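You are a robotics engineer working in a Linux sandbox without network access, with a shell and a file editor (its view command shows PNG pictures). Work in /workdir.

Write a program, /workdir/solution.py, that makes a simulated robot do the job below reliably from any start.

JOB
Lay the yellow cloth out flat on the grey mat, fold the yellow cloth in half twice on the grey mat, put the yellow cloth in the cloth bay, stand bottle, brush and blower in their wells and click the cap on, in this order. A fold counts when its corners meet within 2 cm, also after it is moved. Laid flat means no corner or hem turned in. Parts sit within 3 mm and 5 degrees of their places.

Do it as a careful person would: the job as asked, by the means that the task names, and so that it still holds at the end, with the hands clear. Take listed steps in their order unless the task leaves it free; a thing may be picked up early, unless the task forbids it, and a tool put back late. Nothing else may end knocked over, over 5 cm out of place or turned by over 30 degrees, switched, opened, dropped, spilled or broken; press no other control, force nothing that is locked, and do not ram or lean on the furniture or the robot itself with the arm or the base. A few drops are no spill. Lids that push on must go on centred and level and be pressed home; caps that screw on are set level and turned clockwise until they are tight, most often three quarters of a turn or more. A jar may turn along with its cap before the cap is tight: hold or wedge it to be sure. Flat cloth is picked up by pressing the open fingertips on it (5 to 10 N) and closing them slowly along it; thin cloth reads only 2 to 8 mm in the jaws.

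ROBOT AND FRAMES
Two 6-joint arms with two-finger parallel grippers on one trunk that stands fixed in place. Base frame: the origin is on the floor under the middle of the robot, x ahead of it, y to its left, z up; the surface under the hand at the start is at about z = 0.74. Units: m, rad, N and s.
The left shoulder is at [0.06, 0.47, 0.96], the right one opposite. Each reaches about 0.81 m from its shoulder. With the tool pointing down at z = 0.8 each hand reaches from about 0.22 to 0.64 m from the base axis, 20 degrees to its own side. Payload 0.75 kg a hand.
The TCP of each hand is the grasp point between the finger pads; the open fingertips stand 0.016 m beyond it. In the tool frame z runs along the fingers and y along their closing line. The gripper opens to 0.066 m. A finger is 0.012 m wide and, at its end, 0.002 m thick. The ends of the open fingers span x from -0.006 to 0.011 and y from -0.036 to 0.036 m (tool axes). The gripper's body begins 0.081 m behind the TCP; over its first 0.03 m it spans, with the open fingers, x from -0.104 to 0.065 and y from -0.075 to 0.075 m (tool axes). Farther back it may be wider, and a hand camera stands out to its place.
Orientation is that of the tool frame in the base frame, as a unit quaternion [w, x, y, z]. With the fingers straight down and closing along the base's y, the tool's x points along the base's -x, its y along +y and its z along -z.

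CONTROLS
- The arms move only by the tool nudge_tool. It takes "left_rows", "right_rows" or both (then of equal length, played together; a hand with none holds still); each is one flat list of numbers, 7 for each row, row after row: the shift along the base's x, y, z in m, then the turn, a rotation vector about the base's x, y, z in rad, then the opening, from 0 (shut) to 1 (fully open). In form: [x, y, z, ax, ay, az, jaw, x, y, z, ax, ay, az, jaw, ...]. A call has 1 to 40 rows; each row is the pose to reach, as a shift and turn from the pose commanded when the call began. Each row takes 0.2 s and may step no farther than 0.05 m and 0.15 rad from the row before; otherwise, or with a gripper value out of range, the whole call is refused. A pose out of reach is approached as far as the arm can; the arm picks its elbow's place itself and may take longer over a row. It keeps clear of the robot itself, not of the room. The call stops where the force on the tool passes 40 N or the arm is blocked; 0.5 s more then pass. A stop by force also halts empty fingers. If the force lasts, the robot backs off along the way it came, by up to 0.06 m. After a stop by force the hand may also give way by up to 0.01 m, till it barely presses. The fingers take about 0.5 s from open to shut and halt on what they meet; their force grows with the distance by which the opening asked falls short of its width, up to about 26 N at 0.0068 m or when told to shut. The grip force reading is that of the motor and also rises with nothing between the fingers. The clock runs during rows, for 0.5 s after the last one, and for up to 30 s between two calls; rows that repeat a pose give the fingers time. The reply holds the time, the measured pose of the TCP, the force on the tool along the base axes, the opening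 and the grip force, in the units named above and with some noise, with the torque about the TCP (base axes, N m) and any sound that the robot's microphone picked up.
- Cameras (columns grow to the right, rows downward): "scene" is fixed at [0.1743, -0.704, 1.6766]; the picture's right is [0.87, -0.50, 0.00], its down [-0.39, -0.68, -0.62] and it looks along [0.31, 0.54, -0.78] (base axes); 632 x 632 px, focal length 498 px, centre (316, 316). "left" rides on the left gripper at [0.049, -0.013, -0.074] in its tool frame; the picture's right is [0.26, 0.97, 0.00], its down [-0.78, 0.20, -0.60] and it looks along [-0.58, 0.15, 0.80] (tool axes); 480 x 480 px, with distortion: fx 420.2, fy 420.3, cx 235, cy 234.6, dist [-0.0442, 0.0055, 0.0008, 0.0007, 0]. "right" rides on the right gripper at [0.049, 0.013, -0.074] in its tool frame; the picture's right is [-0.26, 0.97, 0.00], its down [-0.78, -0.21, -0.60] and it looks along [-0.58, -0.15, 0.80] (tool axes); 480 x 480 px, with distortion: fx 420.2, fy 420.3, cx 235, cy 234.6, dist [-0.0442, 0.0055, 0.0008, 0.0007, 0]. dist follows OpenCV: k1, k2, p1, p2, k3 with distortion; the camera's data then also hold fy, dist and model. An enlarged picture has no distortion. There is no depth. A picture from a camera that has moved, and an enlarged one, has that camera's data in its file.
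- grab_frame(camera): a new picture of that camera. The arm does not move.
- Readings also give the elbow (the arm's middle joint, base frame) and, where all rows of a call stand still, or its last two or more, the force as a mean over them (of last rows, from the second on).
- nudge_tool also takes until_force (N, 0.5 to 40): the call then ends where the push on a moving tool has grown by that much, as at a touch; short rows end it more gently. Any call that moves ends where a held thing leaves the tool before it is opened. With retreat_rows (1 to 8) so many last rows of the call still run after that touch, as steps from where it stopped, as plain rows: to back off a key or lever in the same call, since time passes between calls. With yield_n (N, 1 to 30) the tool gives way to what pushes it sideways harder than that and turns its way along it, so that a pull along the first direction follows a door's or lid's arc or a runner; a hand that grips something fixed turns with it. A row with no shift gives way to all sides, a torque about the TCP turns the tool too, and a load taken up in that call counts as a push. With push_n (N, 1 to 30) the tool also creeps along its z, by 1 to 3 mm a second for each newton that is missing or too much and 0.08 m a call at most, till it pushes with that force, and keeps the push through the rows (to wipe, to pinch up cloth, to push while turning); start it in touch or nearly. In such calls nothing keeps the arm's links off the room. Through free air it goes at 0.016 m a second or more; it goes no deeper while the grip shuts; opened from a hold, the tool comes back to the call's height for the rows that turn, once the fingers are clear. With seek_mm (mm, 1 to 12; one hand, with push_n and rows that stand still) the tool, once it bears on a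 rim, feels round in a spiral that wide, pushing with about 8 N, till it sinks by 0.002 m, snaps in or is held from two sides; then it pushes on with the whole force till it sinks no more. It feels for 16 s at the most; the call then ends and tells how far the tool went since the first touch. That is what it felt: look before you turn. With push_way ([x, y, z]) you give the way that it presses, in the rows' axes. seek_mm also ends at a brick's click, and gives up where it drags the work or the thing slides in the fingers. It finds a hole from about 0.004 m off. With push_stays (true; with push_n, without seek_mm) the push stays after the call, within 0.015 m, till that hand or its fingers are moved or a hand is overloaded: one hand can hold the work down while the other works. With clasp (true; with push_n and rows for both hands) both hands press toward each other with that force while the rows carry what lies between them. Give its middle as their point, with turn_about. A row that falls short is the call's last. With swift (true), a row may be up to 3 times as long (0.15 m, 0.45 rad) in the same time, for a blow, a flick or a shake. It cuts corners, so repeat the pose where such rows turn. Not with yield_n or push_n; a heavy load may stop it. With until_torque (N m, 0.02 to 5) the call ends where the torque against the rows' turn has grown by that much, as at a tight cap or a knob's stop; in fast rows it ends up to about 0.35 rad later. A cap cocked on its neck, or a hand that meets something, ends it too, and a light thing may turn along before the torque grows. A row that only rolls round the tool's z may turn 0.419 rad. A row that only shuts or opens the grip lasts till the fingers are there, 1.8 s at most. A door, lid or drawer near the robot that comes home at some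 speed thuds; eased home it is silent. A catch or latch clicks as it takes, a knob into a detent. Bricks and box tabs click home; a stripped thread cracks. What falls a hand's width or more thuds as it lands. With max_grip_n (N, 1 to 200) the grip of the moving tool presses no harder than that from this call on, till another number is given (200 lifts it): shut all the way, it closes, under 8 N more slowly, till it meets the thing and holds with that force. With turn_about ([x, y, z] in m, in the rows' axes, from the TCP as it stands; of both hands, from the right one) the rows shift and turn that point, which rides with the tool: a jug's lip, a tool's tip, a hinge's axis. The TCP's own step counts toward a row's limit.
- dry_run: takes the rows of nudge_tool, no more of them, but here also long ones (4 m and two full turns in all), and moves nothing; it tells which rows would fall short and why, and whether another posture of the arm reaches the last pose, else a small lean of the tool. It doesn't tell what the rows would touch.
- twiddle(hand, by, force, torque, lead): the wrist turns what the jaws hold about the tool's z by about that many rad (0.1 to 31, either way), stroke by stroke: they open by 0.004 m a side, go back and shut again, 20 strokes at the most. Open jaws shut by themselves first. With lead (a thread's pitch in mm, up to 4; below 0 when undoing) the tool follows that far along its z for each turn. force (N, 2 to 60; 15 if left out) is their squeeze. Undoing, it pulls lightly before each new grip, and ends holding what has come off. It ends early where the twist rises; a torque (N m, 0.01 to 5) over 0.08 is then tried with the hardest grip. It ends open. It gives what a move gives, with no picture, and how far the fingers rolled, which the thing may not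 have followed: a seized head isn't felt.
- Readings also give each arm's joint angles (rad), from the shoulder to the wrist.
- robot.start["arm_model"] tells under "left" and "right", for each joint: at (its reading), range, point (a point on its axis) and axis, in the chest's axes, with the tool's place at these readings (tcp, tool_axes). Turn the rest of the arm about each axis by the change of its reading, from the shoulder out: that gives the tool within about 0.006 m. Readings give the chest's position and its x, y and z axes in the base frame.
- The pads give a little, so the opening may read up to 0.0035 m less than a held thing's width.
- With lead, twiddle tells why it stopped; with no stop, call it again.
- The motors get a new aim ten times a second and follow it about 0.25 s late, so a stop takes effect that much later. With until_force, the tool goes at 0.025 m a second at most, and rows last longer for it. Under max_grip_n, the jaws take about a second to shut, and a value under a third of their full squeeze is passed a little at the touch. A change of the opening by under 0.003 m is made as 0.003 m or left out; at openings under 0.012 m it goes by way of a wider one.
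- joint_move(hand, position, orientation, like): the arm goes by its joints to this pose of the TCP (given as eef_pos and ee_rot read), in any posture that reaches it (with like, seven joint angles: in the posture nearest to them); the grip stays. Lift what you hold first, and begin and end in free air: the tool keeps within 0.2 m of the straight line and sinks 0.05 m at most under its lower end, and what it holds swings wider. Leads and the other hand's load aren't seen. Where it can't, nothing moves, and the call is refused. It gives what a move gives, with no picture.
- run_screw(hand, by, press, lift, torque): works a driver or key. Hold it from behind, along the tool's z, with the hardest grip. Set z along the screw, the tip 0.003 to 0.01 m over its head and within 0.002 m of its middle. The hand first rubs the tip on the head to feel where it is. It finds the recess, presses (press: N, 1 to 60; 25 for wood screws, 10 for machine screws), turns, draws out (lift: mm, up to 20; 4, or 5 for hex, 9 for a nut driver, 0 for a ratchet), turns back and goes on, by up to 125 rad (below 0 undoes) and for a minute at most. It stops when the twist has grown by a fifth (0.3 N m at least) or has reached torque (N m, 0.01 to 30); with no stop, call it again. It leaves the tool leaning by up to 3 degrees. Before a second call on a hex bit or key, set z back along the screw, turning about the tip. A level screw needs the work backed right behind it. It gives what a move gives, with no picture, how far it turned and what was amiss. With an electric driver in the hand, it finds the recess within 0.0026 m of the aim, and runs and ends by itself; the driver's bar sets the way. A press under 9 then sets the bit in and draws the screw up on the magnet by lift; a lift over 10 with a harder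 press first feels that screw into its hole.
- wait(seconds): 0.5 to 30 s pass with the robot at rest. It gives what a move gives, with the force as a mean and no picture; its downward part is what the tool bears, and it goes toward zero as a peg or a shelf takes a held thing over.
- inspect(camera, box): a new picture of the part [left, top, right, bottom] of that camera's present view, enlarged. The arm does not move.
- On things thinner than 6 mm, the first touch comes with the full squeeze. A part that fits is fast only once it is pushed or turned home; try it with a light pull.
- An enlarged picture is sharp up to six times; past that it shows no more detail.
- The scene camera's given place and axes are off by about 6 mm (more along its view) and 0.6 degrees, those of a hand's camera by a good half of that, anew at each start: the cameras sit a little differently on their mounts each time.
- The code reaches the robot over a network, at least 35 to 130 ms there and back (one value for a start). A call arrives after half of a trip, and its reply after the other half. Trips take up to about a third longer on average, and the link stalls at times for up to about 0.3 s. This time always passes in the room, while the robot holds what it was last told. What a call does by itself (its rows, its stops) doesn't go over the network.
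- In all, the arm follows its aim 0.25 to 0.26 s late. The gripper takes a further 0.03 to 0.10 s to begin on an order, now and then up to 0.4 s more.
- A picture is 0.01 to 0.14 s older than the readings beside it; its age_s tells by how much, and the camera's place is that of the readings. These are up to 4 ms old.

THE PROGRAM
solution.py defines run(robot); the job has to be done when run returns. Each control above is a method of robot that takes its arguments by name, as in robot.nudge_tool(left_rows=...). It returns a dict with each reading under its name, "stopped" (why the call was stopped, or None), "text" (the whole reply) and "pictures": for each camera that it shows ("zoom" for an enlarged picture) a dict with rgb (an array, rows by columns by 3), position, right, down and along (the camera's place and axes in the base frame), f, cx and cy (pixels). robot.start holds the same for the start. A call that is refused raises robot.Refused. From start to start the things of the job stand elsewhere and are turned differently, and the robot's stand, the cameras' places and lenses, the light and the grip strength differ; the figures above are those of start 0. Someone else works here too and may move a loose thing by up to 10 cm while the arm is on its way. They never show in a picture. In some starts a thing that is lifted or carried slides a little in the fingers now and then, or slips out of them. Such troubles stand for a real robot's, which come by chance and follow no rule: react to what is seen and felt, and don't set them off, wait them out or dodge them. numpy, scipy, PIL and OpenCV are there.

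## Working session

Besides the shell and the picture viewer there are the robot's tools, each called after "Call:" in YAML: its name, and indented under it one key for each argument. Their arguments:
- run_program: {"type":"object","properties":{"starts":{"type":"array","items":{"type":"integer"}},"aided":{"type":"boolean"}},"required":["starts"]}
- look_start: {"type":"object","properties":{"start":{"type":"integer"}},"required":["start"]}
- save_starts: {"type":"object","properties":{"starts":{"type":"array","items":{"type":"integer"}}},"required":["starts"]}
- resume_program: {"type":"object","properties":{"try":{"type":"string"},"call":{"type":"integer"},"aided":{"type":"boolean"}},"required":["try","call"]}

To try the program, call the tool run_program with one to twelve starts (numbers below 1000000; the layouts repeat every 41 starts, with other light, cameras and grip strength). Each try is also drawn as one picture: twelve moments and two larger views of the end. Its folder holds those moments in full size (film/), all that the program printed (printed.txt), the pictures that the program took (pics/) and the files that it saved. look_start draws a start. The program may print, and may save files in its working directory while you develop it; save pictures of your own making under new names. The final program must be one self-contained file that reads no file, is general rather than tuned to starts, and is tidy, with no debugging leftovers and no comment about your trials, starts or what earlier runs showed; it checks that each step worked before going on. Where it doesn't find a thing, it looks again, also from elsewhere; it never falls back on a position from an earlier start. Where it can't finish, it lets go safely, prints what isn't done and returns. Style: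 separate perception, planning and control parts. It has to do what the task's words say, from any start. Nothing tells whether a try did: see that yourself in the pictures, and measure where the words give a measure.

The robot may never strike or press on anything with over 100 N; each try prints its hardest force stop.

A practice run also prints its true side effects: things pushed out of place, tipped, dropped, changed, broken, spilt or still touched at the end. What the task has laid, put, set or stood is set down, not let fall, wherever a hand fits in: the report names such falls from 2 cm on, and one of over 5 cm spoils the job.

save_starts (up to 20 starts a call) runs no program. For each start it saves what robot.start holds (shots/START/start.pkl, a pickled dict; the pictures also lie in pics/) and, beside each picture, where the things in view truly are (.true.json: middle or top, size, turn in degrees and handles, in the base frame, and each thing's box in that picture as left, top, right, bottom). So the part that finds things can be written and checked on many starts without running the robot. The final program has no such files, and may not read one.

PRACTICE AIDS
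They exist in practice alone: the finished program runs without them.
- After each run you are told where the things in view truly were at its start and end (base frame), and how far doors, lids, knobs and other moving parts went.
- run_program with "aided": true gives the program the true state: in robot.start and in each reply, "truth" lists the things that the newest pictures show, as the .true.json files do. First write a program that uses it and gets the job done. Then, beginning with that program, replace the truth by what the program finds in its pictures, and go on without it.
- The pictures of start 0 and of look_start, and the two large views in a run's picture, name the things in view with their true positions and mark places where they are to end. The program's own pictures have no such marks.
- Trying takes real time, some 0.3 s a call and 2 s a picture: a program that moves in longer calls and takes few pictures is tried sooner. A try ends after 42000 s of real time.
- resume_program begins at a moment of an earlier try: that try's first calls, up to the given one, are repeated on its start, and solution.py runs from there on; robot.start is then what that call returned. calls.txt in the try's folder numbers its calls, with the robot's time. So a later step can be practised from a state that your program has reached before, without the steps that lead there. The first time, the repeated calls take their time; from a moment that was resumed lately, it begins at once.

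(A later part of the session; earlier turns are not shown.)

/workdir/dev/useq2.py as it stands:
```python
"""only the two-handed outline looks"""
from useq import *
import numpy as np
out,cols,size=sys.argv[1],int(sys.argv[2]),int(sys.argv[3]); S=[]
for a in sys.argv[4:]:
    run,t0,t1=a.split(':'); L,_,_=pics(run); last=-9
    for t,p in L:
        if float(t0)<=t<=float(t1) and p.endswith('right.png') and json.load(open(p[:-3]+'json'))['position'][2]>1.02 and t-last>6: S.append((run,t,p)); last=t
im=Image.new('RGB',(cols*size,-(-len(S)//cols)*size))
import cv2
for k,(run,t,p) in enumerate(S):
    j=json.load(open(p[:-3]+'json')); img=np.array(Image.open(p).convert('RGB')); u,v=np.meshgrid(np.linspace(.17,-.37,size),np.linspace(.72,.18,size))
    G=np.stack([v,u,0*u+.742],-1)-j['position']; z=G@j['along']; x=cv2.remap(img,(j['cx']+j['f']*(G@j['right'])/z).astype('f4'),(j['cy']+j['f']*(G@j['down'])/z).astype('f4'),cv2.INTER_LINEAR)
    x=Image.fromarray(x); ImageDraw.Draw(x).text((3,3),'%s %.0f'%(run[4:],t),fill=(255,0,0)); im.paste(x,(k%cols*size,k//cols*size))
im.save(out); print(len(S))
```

View /tmp/a.png

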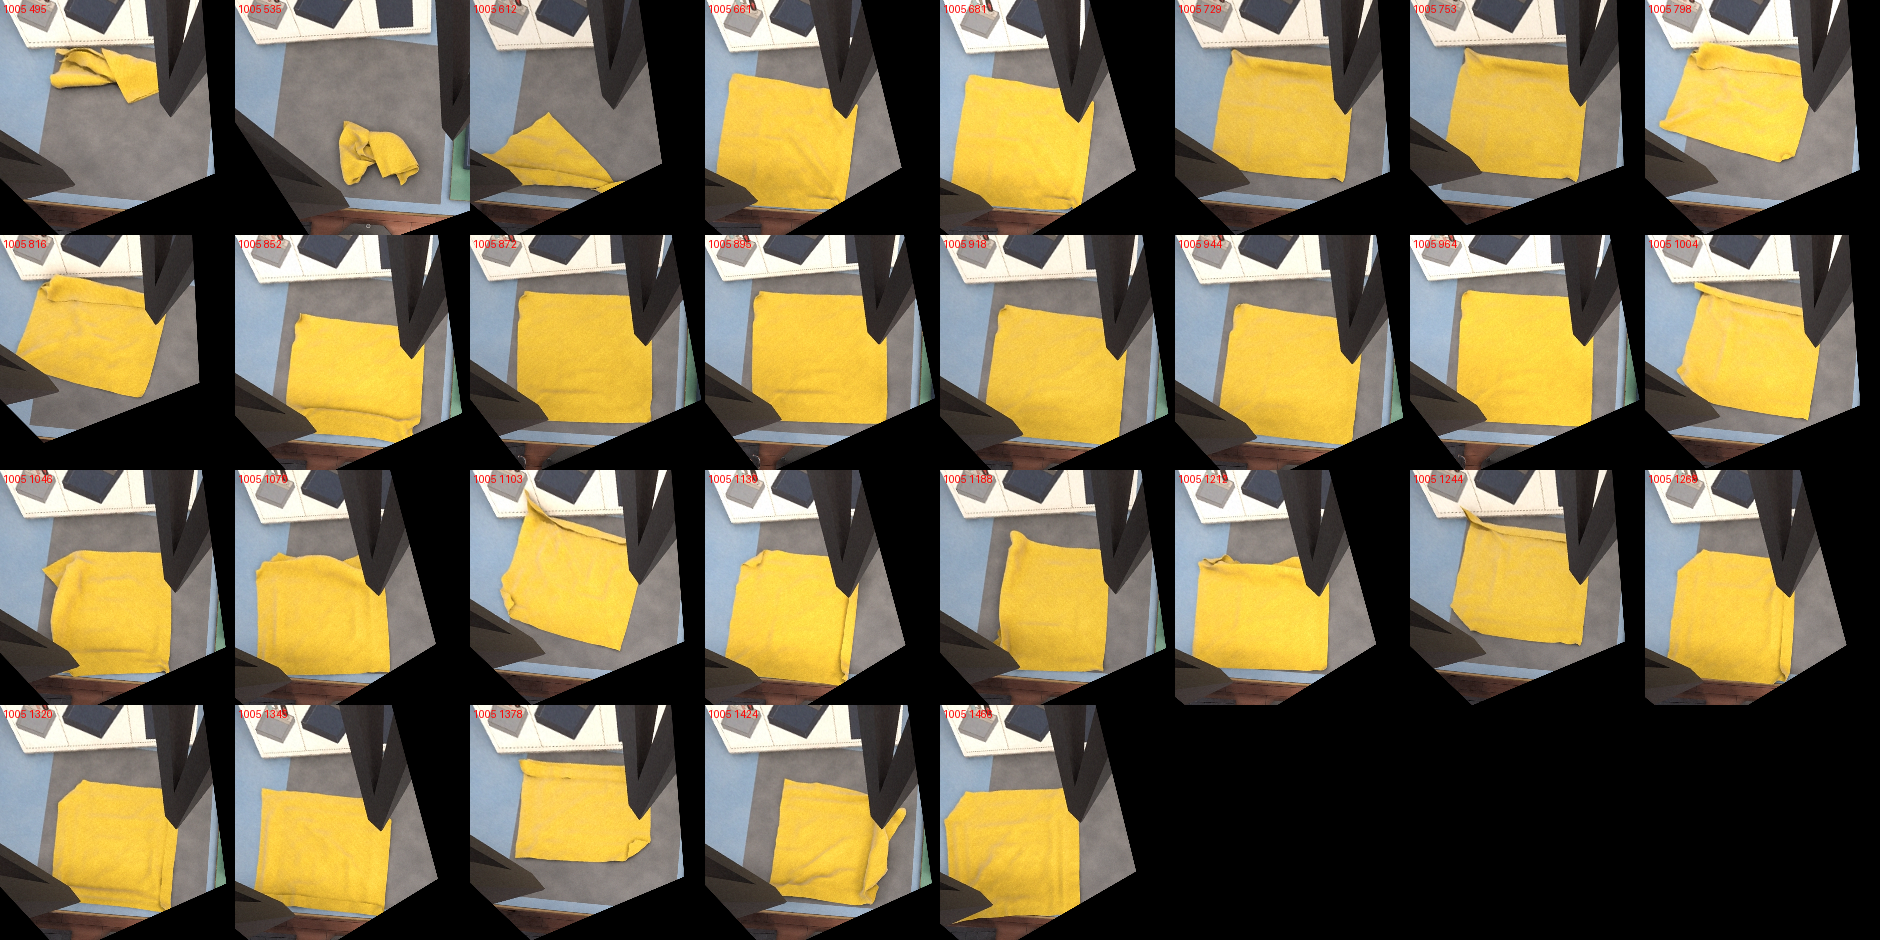

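```bash
cd /workdir/dev; python useq2.py /tmp/a.png 11 175 082_1012:60:830 082_1006:60:735 082_1001:60:625 082_1007:60:570; python useq2.py /tmp/b.png 11 175 082_1004:60:590 082_1011:60:530 082_1007:740:1520 082_1006:930:1520; cat /tmp/c1.txt /tmp/c2.txt
```

```text
70
61
[422, -423] cap:1(4s) cap:1(4s) bottle:1(3s) brush:1(2s) blower:0(0s)
[418, -521] cap:1(4s) cap:1(4s) bottle:1(4s) brush:1(2s) blower:0(0s)
[470, -470] cap:1(4s) cap:1(5s) bottle:0(0s) brush:0(0s) blower:0(0s)
[473, -521] cap:1(3s) cap:1(5s) bottle:0(0s) brush:0(0s) blower:0(1s)
[474, -418] cap:1(3s) cap:1(5s) bottle:0(0s) brush:1(2s) blower:0(1s)
```

View /tmp/a.png

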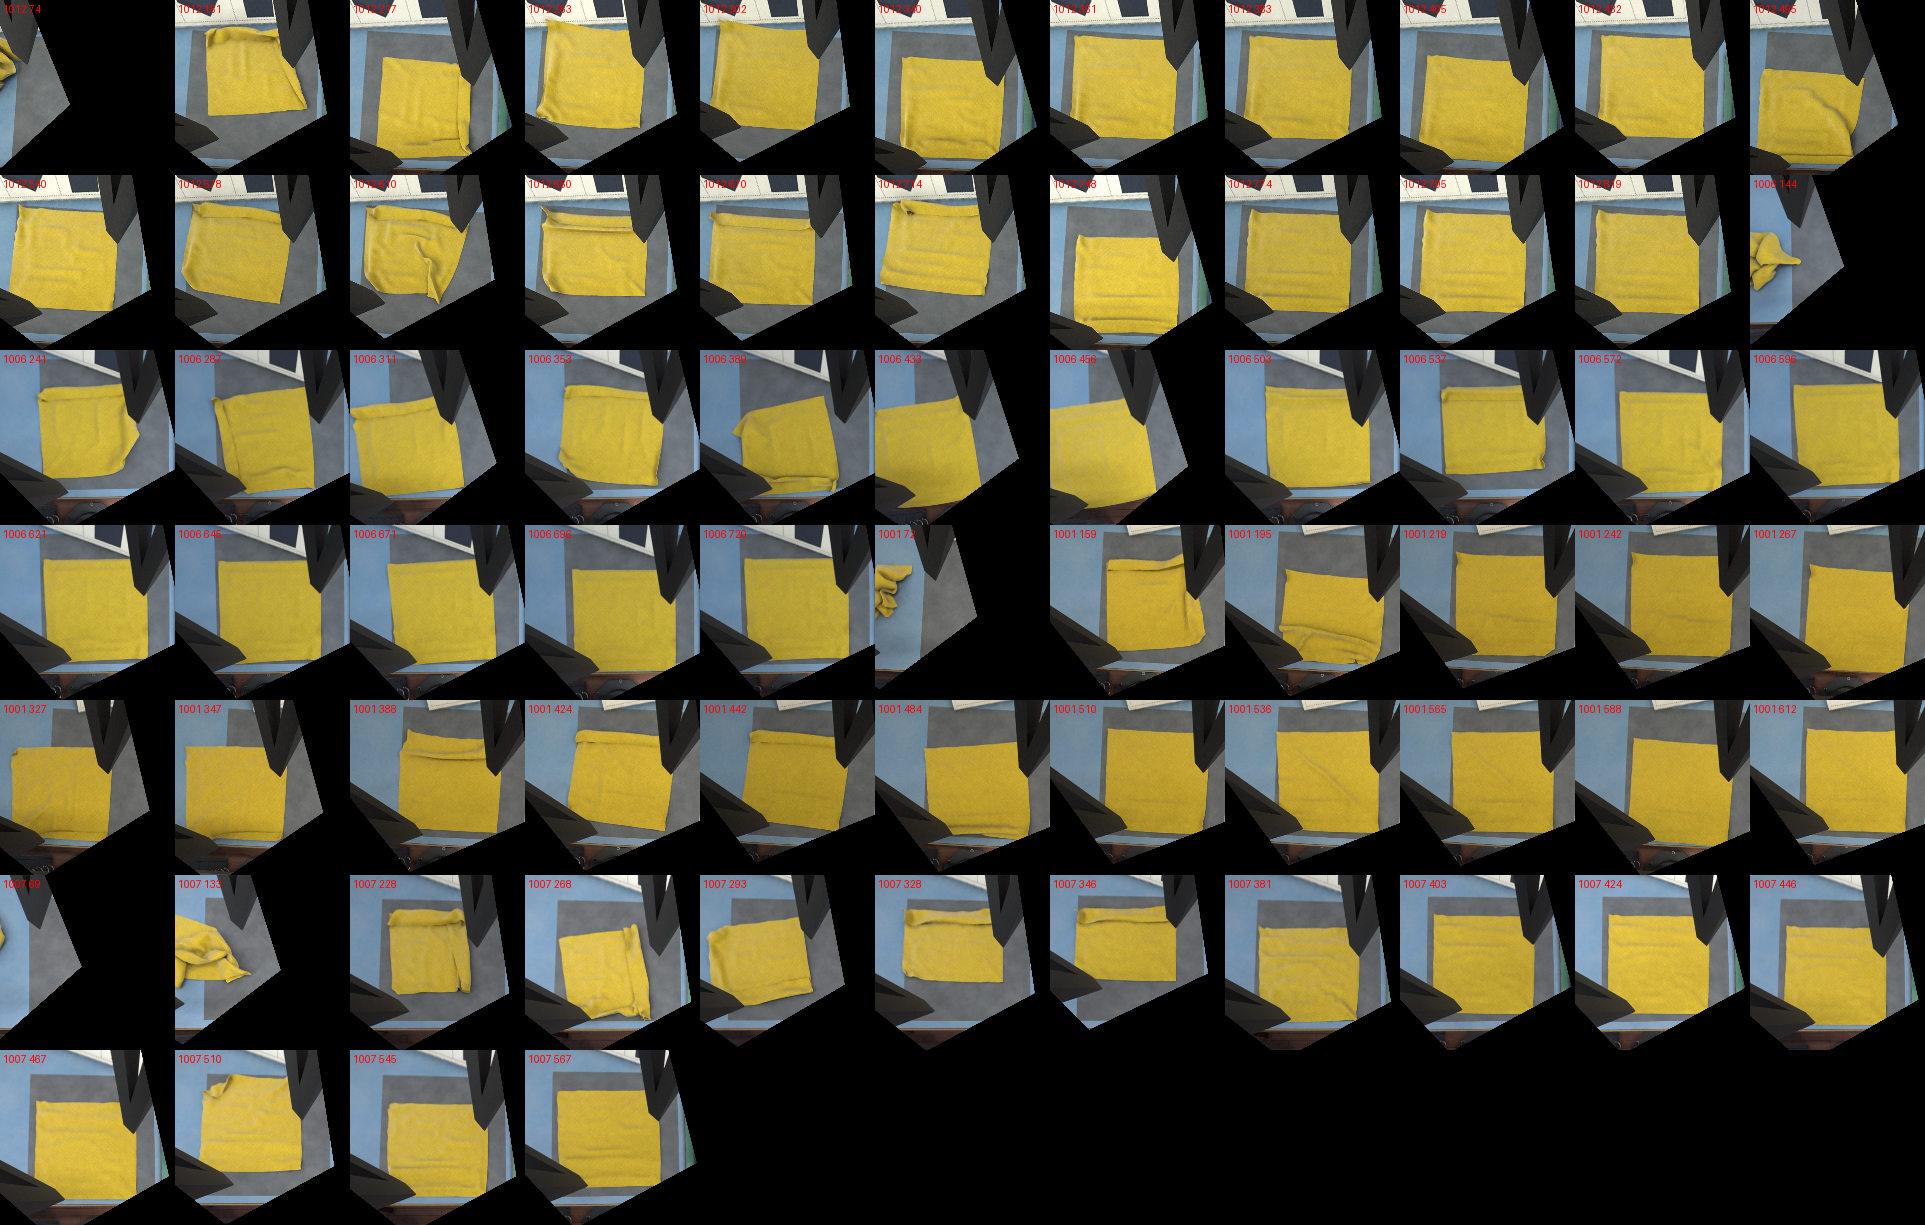

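View /tmp/b.png

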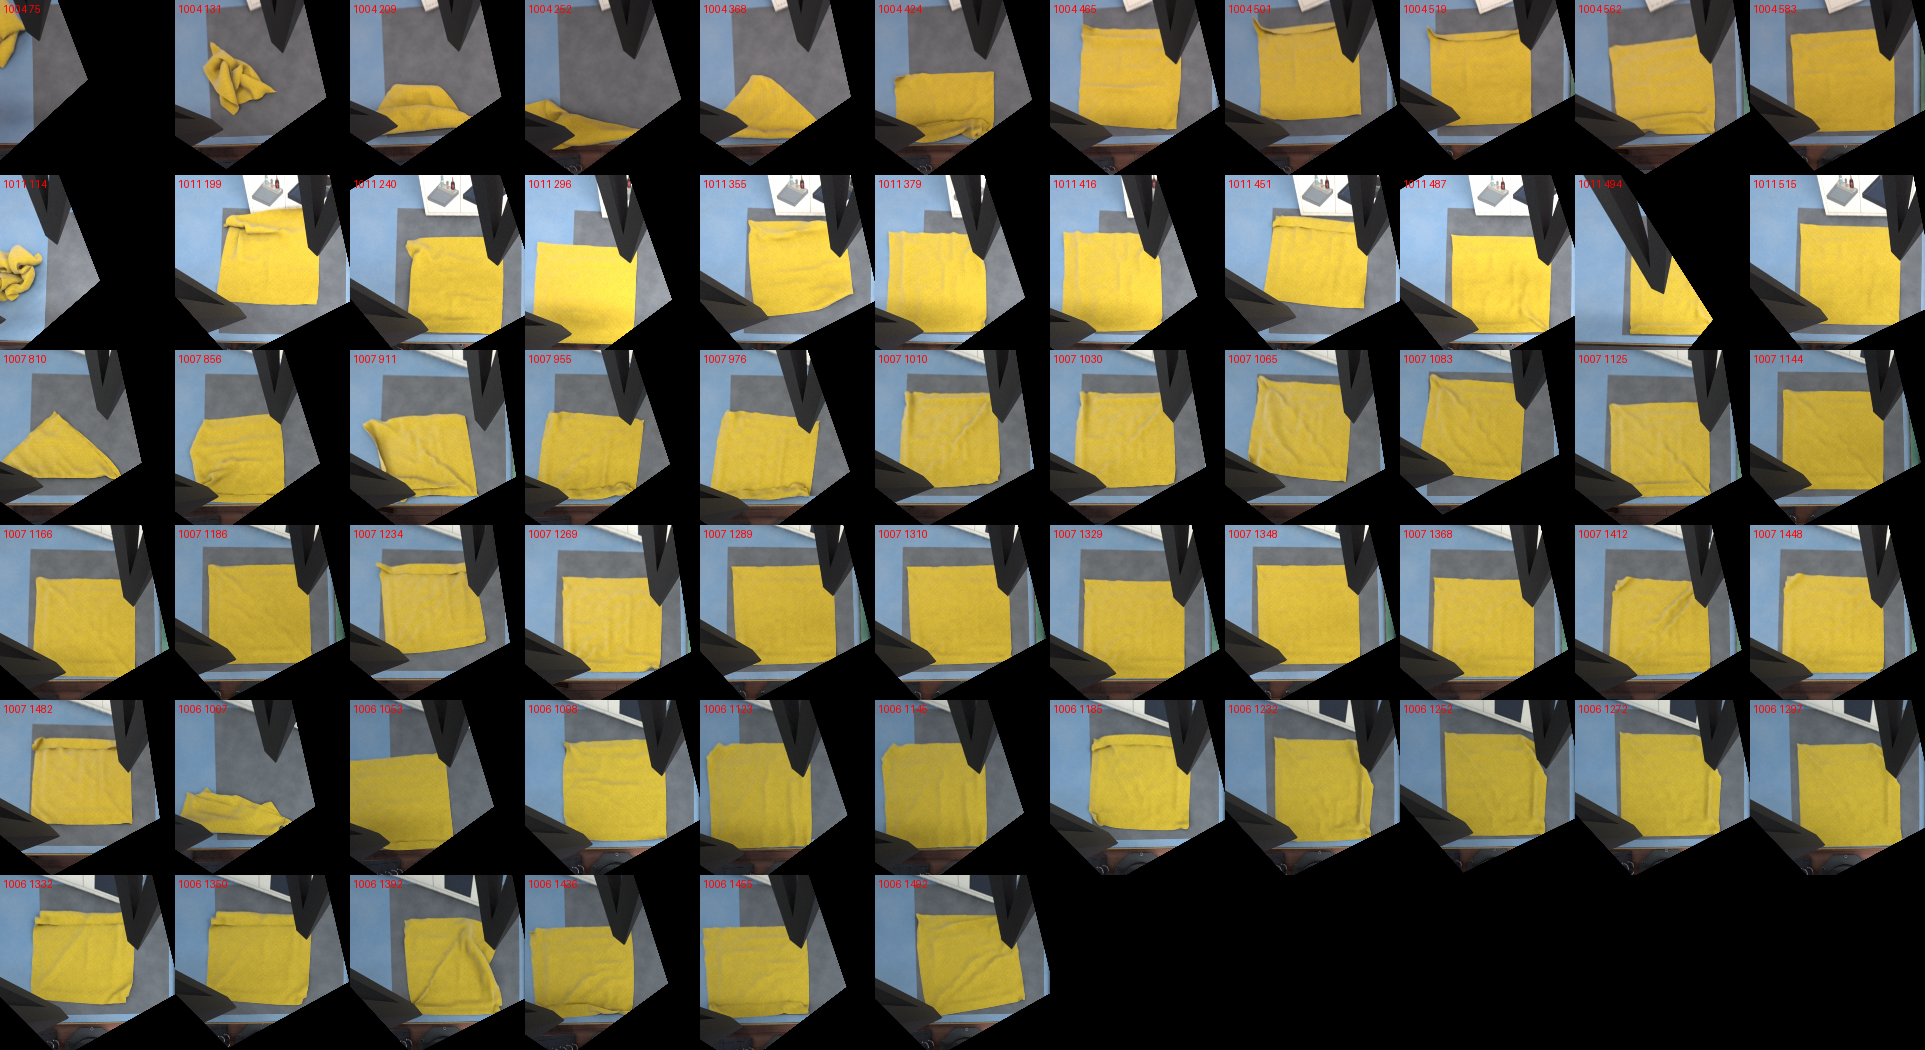

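```bash
cd /workdir/dev; python useq.py /tmp/a.png 12 160 082_1007:420:472:z 082_1007:1183:1192:z 082_1007:1345:1375:z 082_1012:400:440:z 082_1001:240:275:z 082_1005:960:972:z;  python useq.py /tmp/b.png 4 470 082_1007:466:469:lr 082_1007:1185:1188:lr 082_1007:1367:1370:lr 082_1012:431:434:lr 082_1001:266:269:lr 082_1005:963:966:lr
```

```text
62
13
```

View /tmp/a.png

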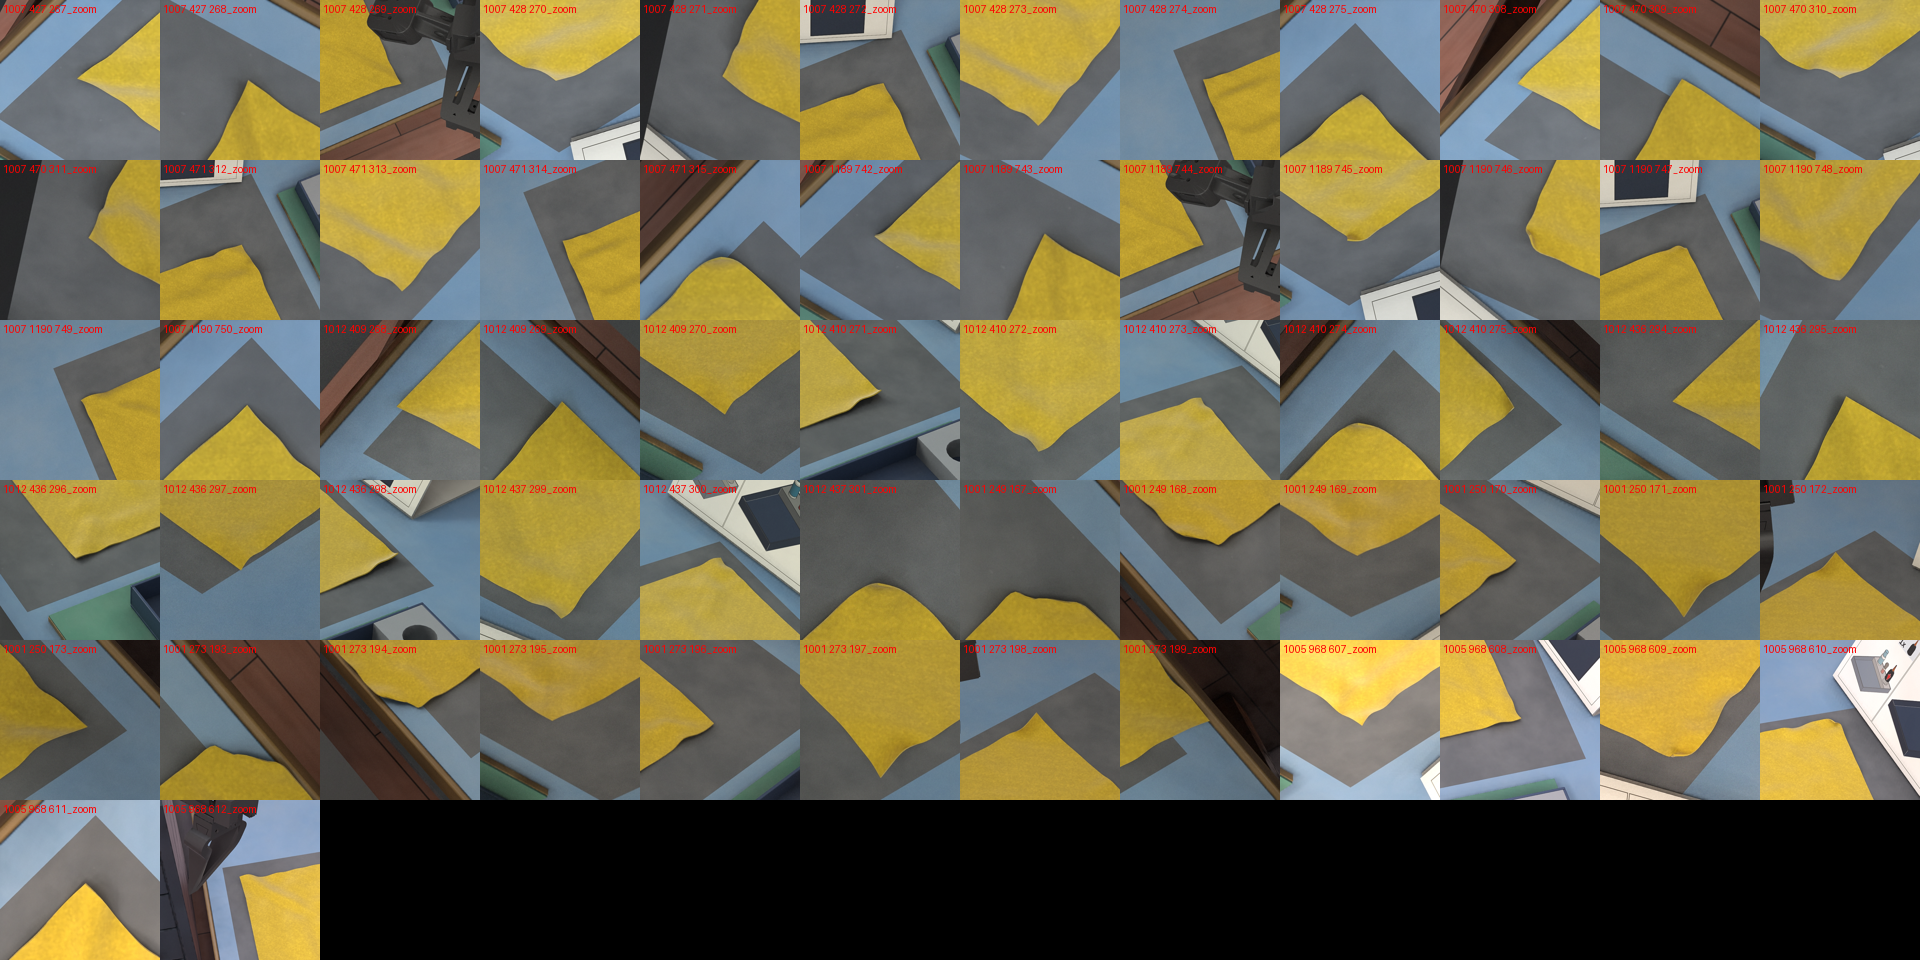

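View /tmp/b.png

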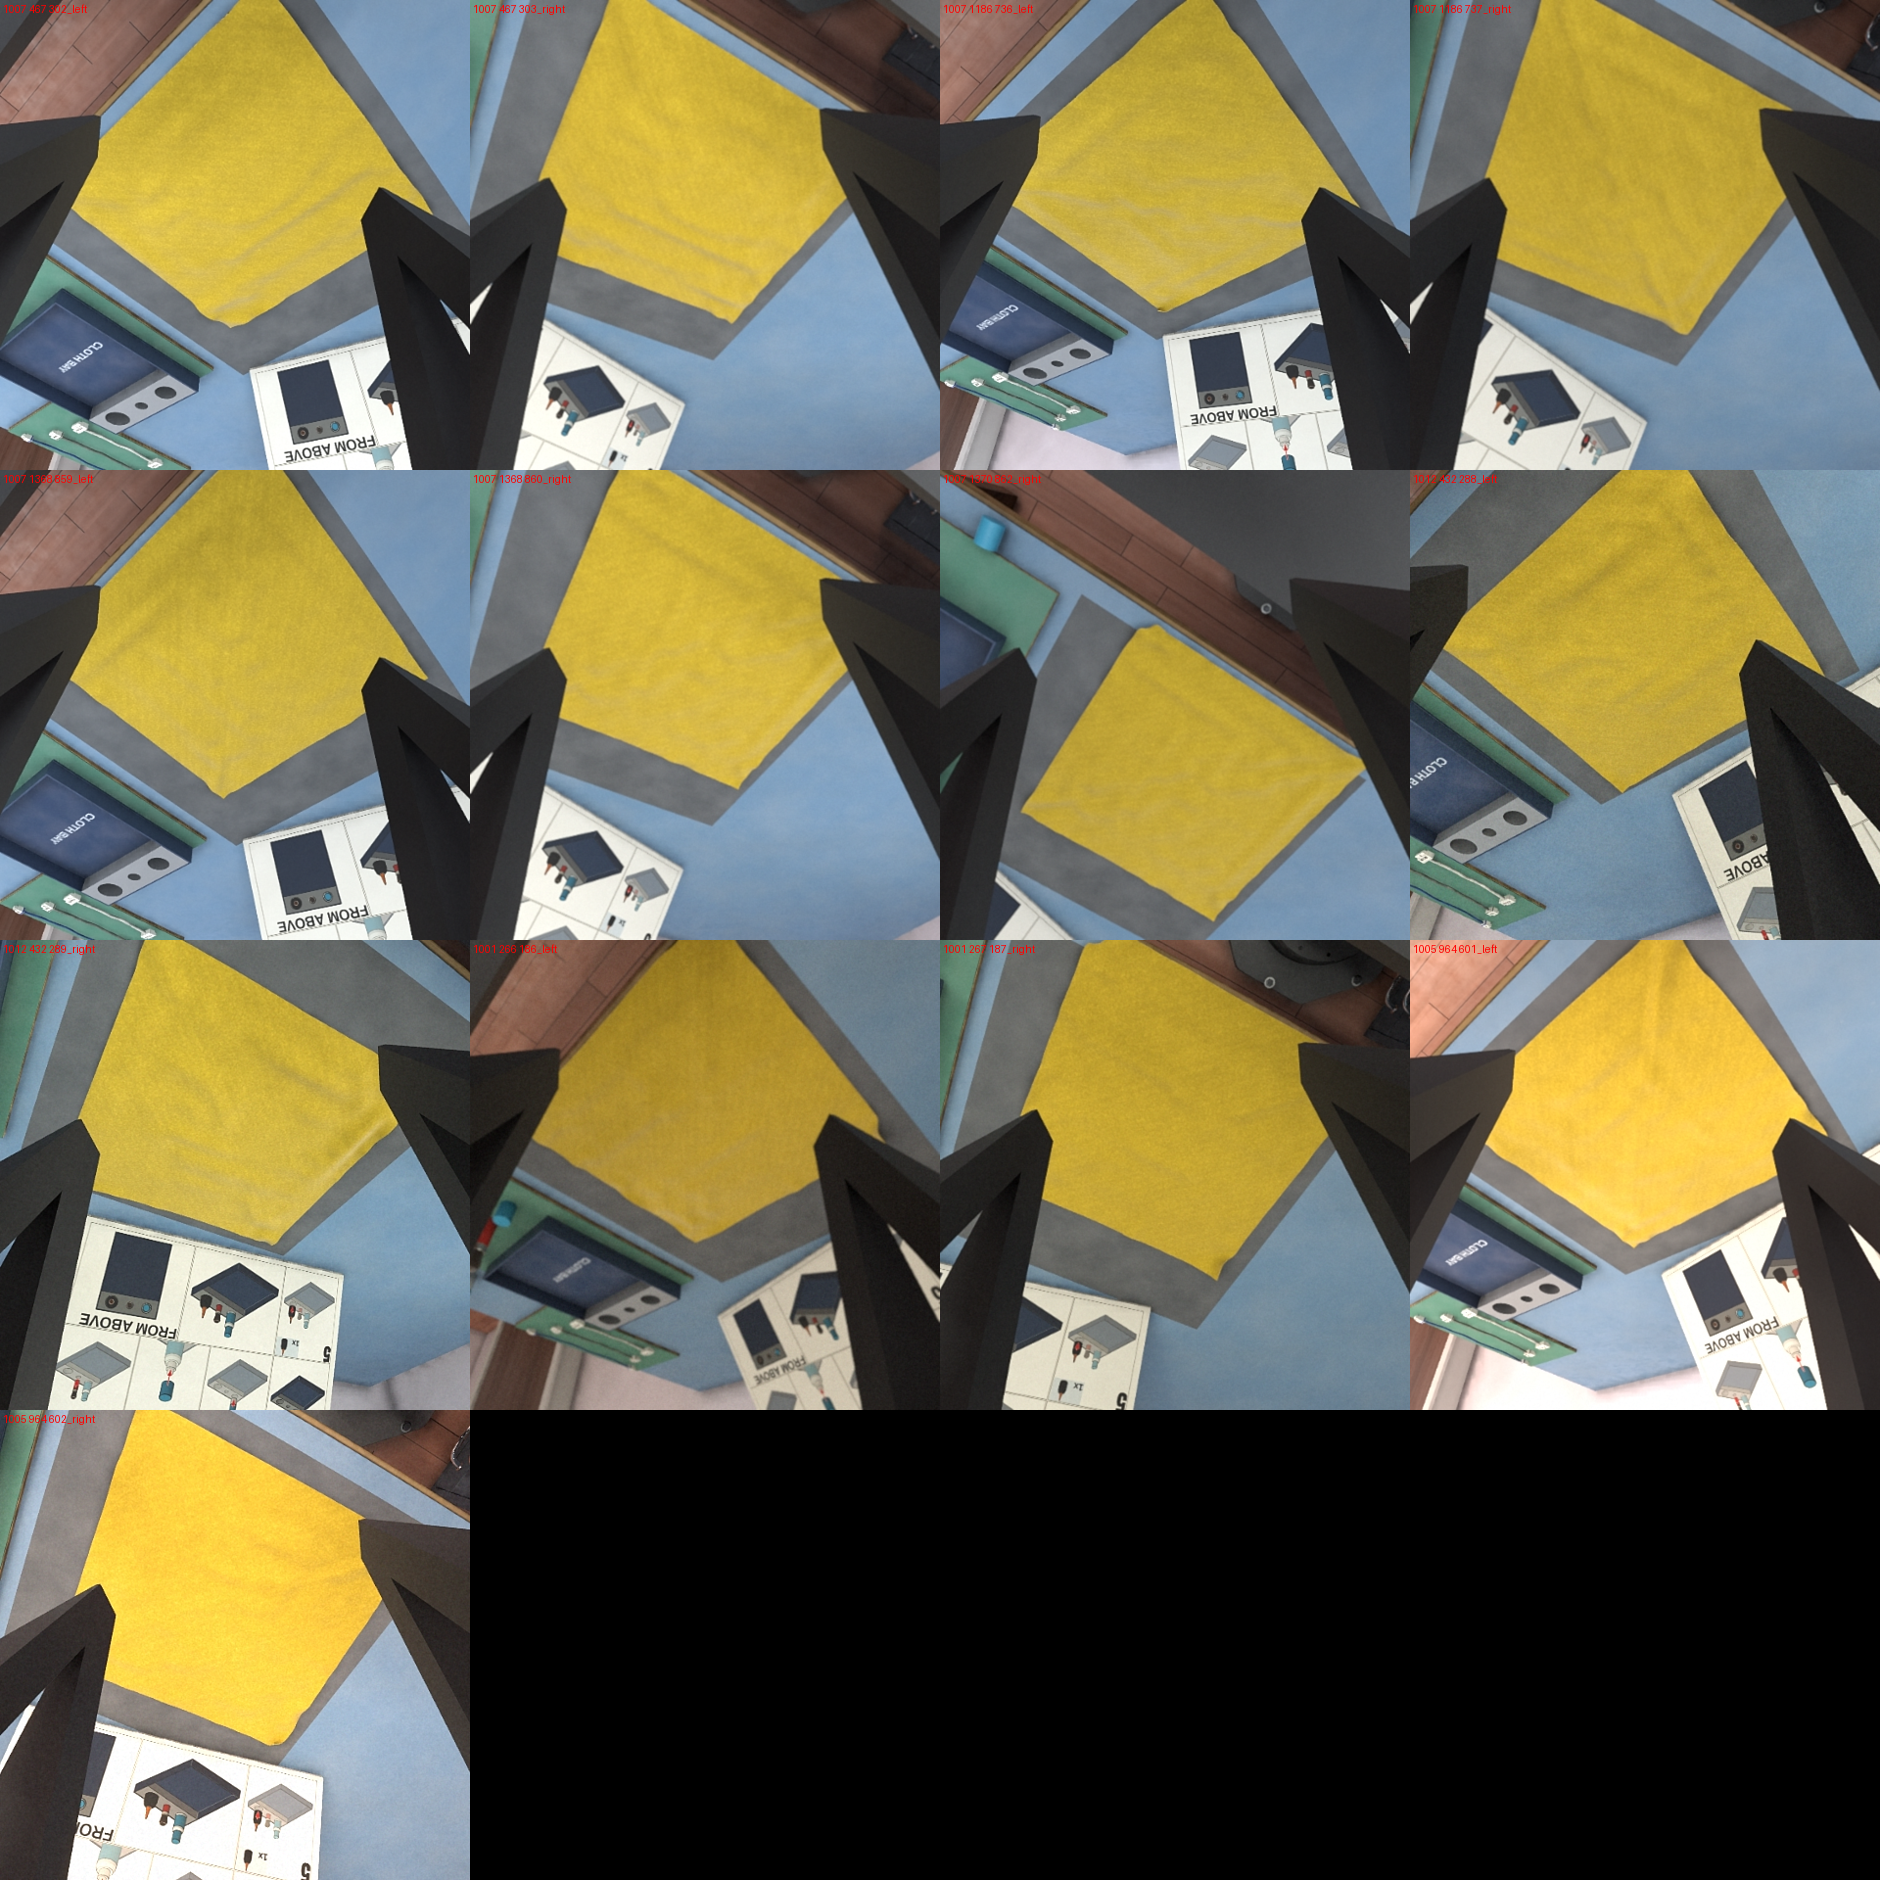

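```bash
cd /workdir/dev; for s in 333 362 352 329 342 349; do grep -n "clamped square" -B4 -A1 ../runs/081_start$s/log.txt | head -6 | cut -c1-170; done; grep -n "clamped square" -B8 -A4 *.py | cut -c1-220 | head -40; cat seq.py | cut -c1-200
```

```text
84-[254 420] outline area 0.27 ([[610, -1, 743], [606, -1, 741], [605, 2, 756], [596, 8, 751]], 0.25) [((0.83), 3, 209), ((0.53), 0, 149), ((1.0), 0, 19), ((1.0), 3, 143)
85-[254 420]    sheet [175, 170, 155, 150] ragged 10 blunt [3, 7, 4, 1]
86-[254 420] F2 max 18 near-far [-7, 6, 12] sheet [175, 170, 155, 150] 10 excess 20 254
87-[270 439] scooped right [477, -119, 754] 0.0034 ([[612, -5, 743], [607, -4, 741], [609, -6, 753], [606, -2, 746]], 0.24)
88:[273 441] clamped square 0.0034 moved [[-7, 5, 0], [-7, 5, 0], [-5, 0, -4], [2, -2, -5]]
89-[274 449] carried {'r': (2, 171, [418, -522, 765], 0.0034)} ([[551, -398, 757], [542, -385, 758], [552, -416, 762], [552, -413, 759]], 0.26)
70-[199 343] outline area 0.27 ([[589, 16, 744], [592, 7, 744], [595, 16, 751], [592, 22, 745]], 0.25) [((0.49), 1, 194), ((0.52), 1, 152), ((1.0), 3, 13), ((0.31), 3, 19
71-[199 343]    sheet [174, 182, 147, 145] ragged 11 blunt [3, 10, 0, 3]
72-[199 343] F2 max 15 near-far [4, 7, 4] sheet [174, 182, 147, 145] 11 excess 29 199
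73-[215 362] scooped right [478, -105, 755] 0.0034 ([[592, 12, 744], [595, 3, 744], [598, 10, 751], [597, 16, 745]], 0.23)
74:[218 364] clamped square 0.0034 moved [[-2, 1, 0], [-3, 2, 0], [-4, 0, 1], [-1, 0, 0]]
75-[219 372] carried {'r': (2, 163, [371, -475, 764], 0.003)} ([[478, -349, 755], [474, -339, 759], [490, -364, 760], [495, -362, 756]], 0.24)
71-[208 337] outline area 0.26 ([[603, 8, 745], [603, 7, 741], [601, -1, 761], [603, 9, 748]], 0.25) [((0.98), 2, 204), ((0.96), 2, 149), ((1.0), 1, 29), ((0.73), 2, 142)
72-[208 337]    sheet [157, 167, 163, 150] ragged 9 blunt [3, 0, 1, 1]
73-[208 337] F2 max 22 near-far [-1, -4, 11] sheet [157, 167, 163, 150] 9 excess 14 208
74-[223 354] scooped right [479, -115, 755] 0.0035 ([[606, 5, 745], [605, 5, 741], [604, -5, 761], [606, 6, 749]], 0.24)
75:[226 356] clamped square 0.0035 moved [[-5, 5, 0], [-4, 5, 0], [-4, 6, -4], [-4, 4, 1]]
76-[227 363] carried {'r': (2, 166, [422, -470, 765], 0.003)} ([[539, -343, 759], [539, -332, 754], [537, -350, 768], [541, -347, 765]], 0.25)
77-[224 385] outline area 0.27 ([[601, 16, 746], [605, 9, 744], [599, 11, 749], [594, 18, 749]], 0.25) [((0.87), 2, 206), ((1.0), 1, 163), ((0.87), 0, 9), ((0.41), 3, 142
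78-[224 385]    sheet [172, 183, 148, 149] ragged 11 blunt [2, 7, 5, 5]
79-[224 385] F2 max 15 near-far [-6, 3, 4] sheet [172, 183, 148, 149] 11 excess 30 224
80-[239 403] scooped right [482, -108, 757] 0.0045 ([[604, 14, 746], [608, 7, 744], [601, 9, 750], [597, 16, 749]], 0.23)
81:[242 405] clamped square 0.0045 moved [[-7, 7, 0], [-7, 7, 0], [-11, 6, 0], [-7, 5, -1]]
82-[243 414] carried {'r': (2, 158, [423, -521, 765], 0.0045)} ([[541, -403, 761], [543, -404, 759], [543, -418, 760], [552, -416, 759]], 0.23)
83-[261 397] outline area 0.27 ([[593, 21, 742], [594, 20, 741], [597, 25, 746], [597, 30, 744]], 0.25) [((0.99), 1, 207), ((0.34), 1, 159), ((0.36), 3, 3), ((0.62), 0, 1
84-[261 397]    sheet [161, 168, 157, 155] ragged 10 blunt [2, 14, 6, 4]
85-[261 397] F2 max 11 near-far [4, 7, 3] sheet [161, 168, 157, 155] 10 excess 15 261
86-[277 415] scooped right [474, -102, 755] 0.0041 ([[593, 16, 742], [595, 15, 741], [595, 19, 746], [598, 25, 744]], 0.24)
87:[280 417] clamped square 0.0041 moved [[-6, -3, 0], [-7, -2, 0], [-11, -3, 1], [-7, -3, 0]]
88-[281 425] carried {'r': (0, 163, [425, -519, 764], 0.0041)} ([[543, -407, 755], [546, -401, 754], [546, -408, 761], [550, -404, 758]], 0.23)
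73-[214 354] outline area 0.27 ([[597, 14, 745], [598, 9, 745], [596, 14, 760], [595, 19, 752]], 0.25) [((1.0), 1, 208), ((1.0), 0, 29), ((0.7), 3, 143)]
74-[214 354]    sheet [158, 176, 162, 152] ragged 9 blunt [1, 11, 0, 3]
75-[214 354] F2 max 16 near-far [-2, 5, 11] sheet [158, 176, 162, 152] 9 excess 23 214
76-[229 371] scooped right [476, -111, 754] 0.0054 ([[601, 10, 745], [602, 6, 745], [599, 11, 755], [600, 14, 751]], 0.24)
77:[232 373] clamped square 0.0053 moved [[-5, 2, 0], [-5, 1, 0], [-9, 1, -3], [-3, -1, 0]]
78-[233 381] carried {'r': (2, 166, [423, -522, 764], 0.0054)} ([[555, -415, 758], [555, -414, 756], [551, -417, 767], [559, -417, 764]], 0.23)
baypics.py-1-import sys,re; sys.path.insert(0,'/workdir/dev')
baypics.py-2-from devrun import *
baypics.py-3-T=[]
baypics.py-4-for r in sys.argv[2:]:
baypics.py-5-    run=r.replace('_','_start'); D=load_dev(run); log=open(f'/workdir/runs/{run}/log.txt').read()
baypics.py:6:    n=int(re.search(r"\[(\d+) \d+\] clamped square",log)[1]); m=re.search(r"\[(\d+) \d+\] BAY max (\d+)",log)
baypics.py-7-    E=[e for e in D['L'] if n<=e['n']<=int(m[1])]
baypics.py-8-    T+=[(e['v'].rgb,f"{r} {e['n']} bay {m[2]}") for e in E[:2]]
baypics.py-9-montage([t[0] for t in T],sys.argv[1],6,330,[t[1] for t in T])
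--
jobs.py-34-        d.events.append(dict(kind='fold',stage=job.stage,n=d.n,points=o.points,known=o.known,C=K,far=d.far,near=d.near))
jobs.py-35-        if job.stage==1: d.P('F1 far/near',*[r3((K[p[1]]-K[p[0]])@R) for p in (d.far,d.near)],*info)
jobs.py-36-        else:
jobs.py-37-            d.P('F2 max',max(misses(K)),'near-far',r3((K[d.near].mean(0)-K[d.far].mean(0))@R),*info); d.zoom(o.centre,.13)
jobs.py-38-            for v in w.views: rig.magnify(v,sh.corners[2])
jobs.py-39-    d.wrap(Job,'check_fold',None,check)
jobs.py-40-    def st(w,o): d.stage='st'; d.K0=d.cloth()[0]
jobs.py-41-    d.wrap(ClothWork,'stow',None,st)
jobs.py:42:    d.wrap(ClothWork,'clamp_square',lambda w,r,sq:(rig.look('right'),d.p('clamped square',rig.opening['right'],'moved',r3((d.cloth()[0]-d.K0)[np.r_[d.far,d.near]]))))
jobs.py-43-    def layers(what):
jobs.py-44-        d.zoom(at_height(rig.tip('right')+.09*LEFTWARD,.76),.17)
jobs.py-45-        inv=rig.room.case.inv(); K=inv(d.cloth()[0])[np.r_[d.far,d.near]]; K=K[[0,1,3,2]] if False else K; T=inv(rig.tip('right')); r=unit(at_height(K[0]-T,0)); R=np.array([r,np.cross(UP,r),UP]).T
jobs.py-46-        d.p('LAYERS',what,'tip',r3(T-TABLE*UP),'diag %.2f'%bearing(r),r3(norm((K[0]-T)[:2])),'z',r3(K[0,2]-TABLE),r3((K[1:]-K[0])@R),max(misses(K)))
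--
stowtab.py-1-import sys,re,glob
stowtab.py-2-for run in sys.argv[1:]:
stowtab.py-3-    for p in sorted(glob.glob(f'/workdir/runs/{run}_start*/log.txt')):
stowtab.py-4-        row=''
stowtab.py-5-        for l in open(p):
stowtab.py-6-            s=re.sub(r'^\[\d+ \d+\] +','',l.strip()).replace(', ',',')
stowtab.py-7-            if s.startswith('F1 far/near'): row=p.split('/')[3].replace('start','')+' F1 '+''.join(re.findall(r'\[.*?\]',s)[:2])+' '+re.search(r'sheet (\S+)',s)[1]
stowtab.py-8-            elif s.startswith('F2 max'): m=re.match(r'F2 max (\d+) near-far (\S+) sheet (\S+) \d+ excess (\S+)',s); row+=f' F2 {m[1]} {m[2]} {m[3]} e{m[4]}' if m else s
stowtab.py:9:            elif s.startswith('clamped square'): row+=' cl%.1f'%(1000*float(s.split()[2]))
stowtab.py-10-            elif s.startswith('LAYERS released'): row+=' '+re.search(r'diag (\S+)',s)[1]+' '+re.search(r'\[\[.*\]\]',s)[0]
stowtab.py-11-            elif s.startswith('BAY max'): print(row,'BAY',s.split()[2],'e'+(re.search(r'excess (\S+)',s) or '??')[1]); row=''
"""python seq.py out RUN from to cols size"""
import sys; sys.path.insert(0,'/workdir/dev')
from devrun import *
T=[]
for a in sys.argv[4:]:
    run,lo,hi=a.split(':')[:3]; cams=(a.split(':')+['lrs'])[3]; D=load_dev(run.replace('_','_start'))
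    T+=[(e['v'].rgb,f"{run} {e['clock']:.0f} {e['v'].camera}") for e in D['L'] if float(lo)<=e['clock']<=float(hi) and e['v'].camera[0] in cams]
montage([t[0] for t in T],sys.argv[1],int(sys.argv[2]),int(sys.argv[3]),[t[1] for t in T]); print(len(T))
```

```bash
cd /workdir/dev; python seq.py /tmp/a.png 6 320 081_333:422:442:r 081_362:345:365:r 081_352:339:357:r 081_329:387:406:r 081_342:399:418:r 081_349:356:374:r 081_357:400:460:r
```

```text
24
```

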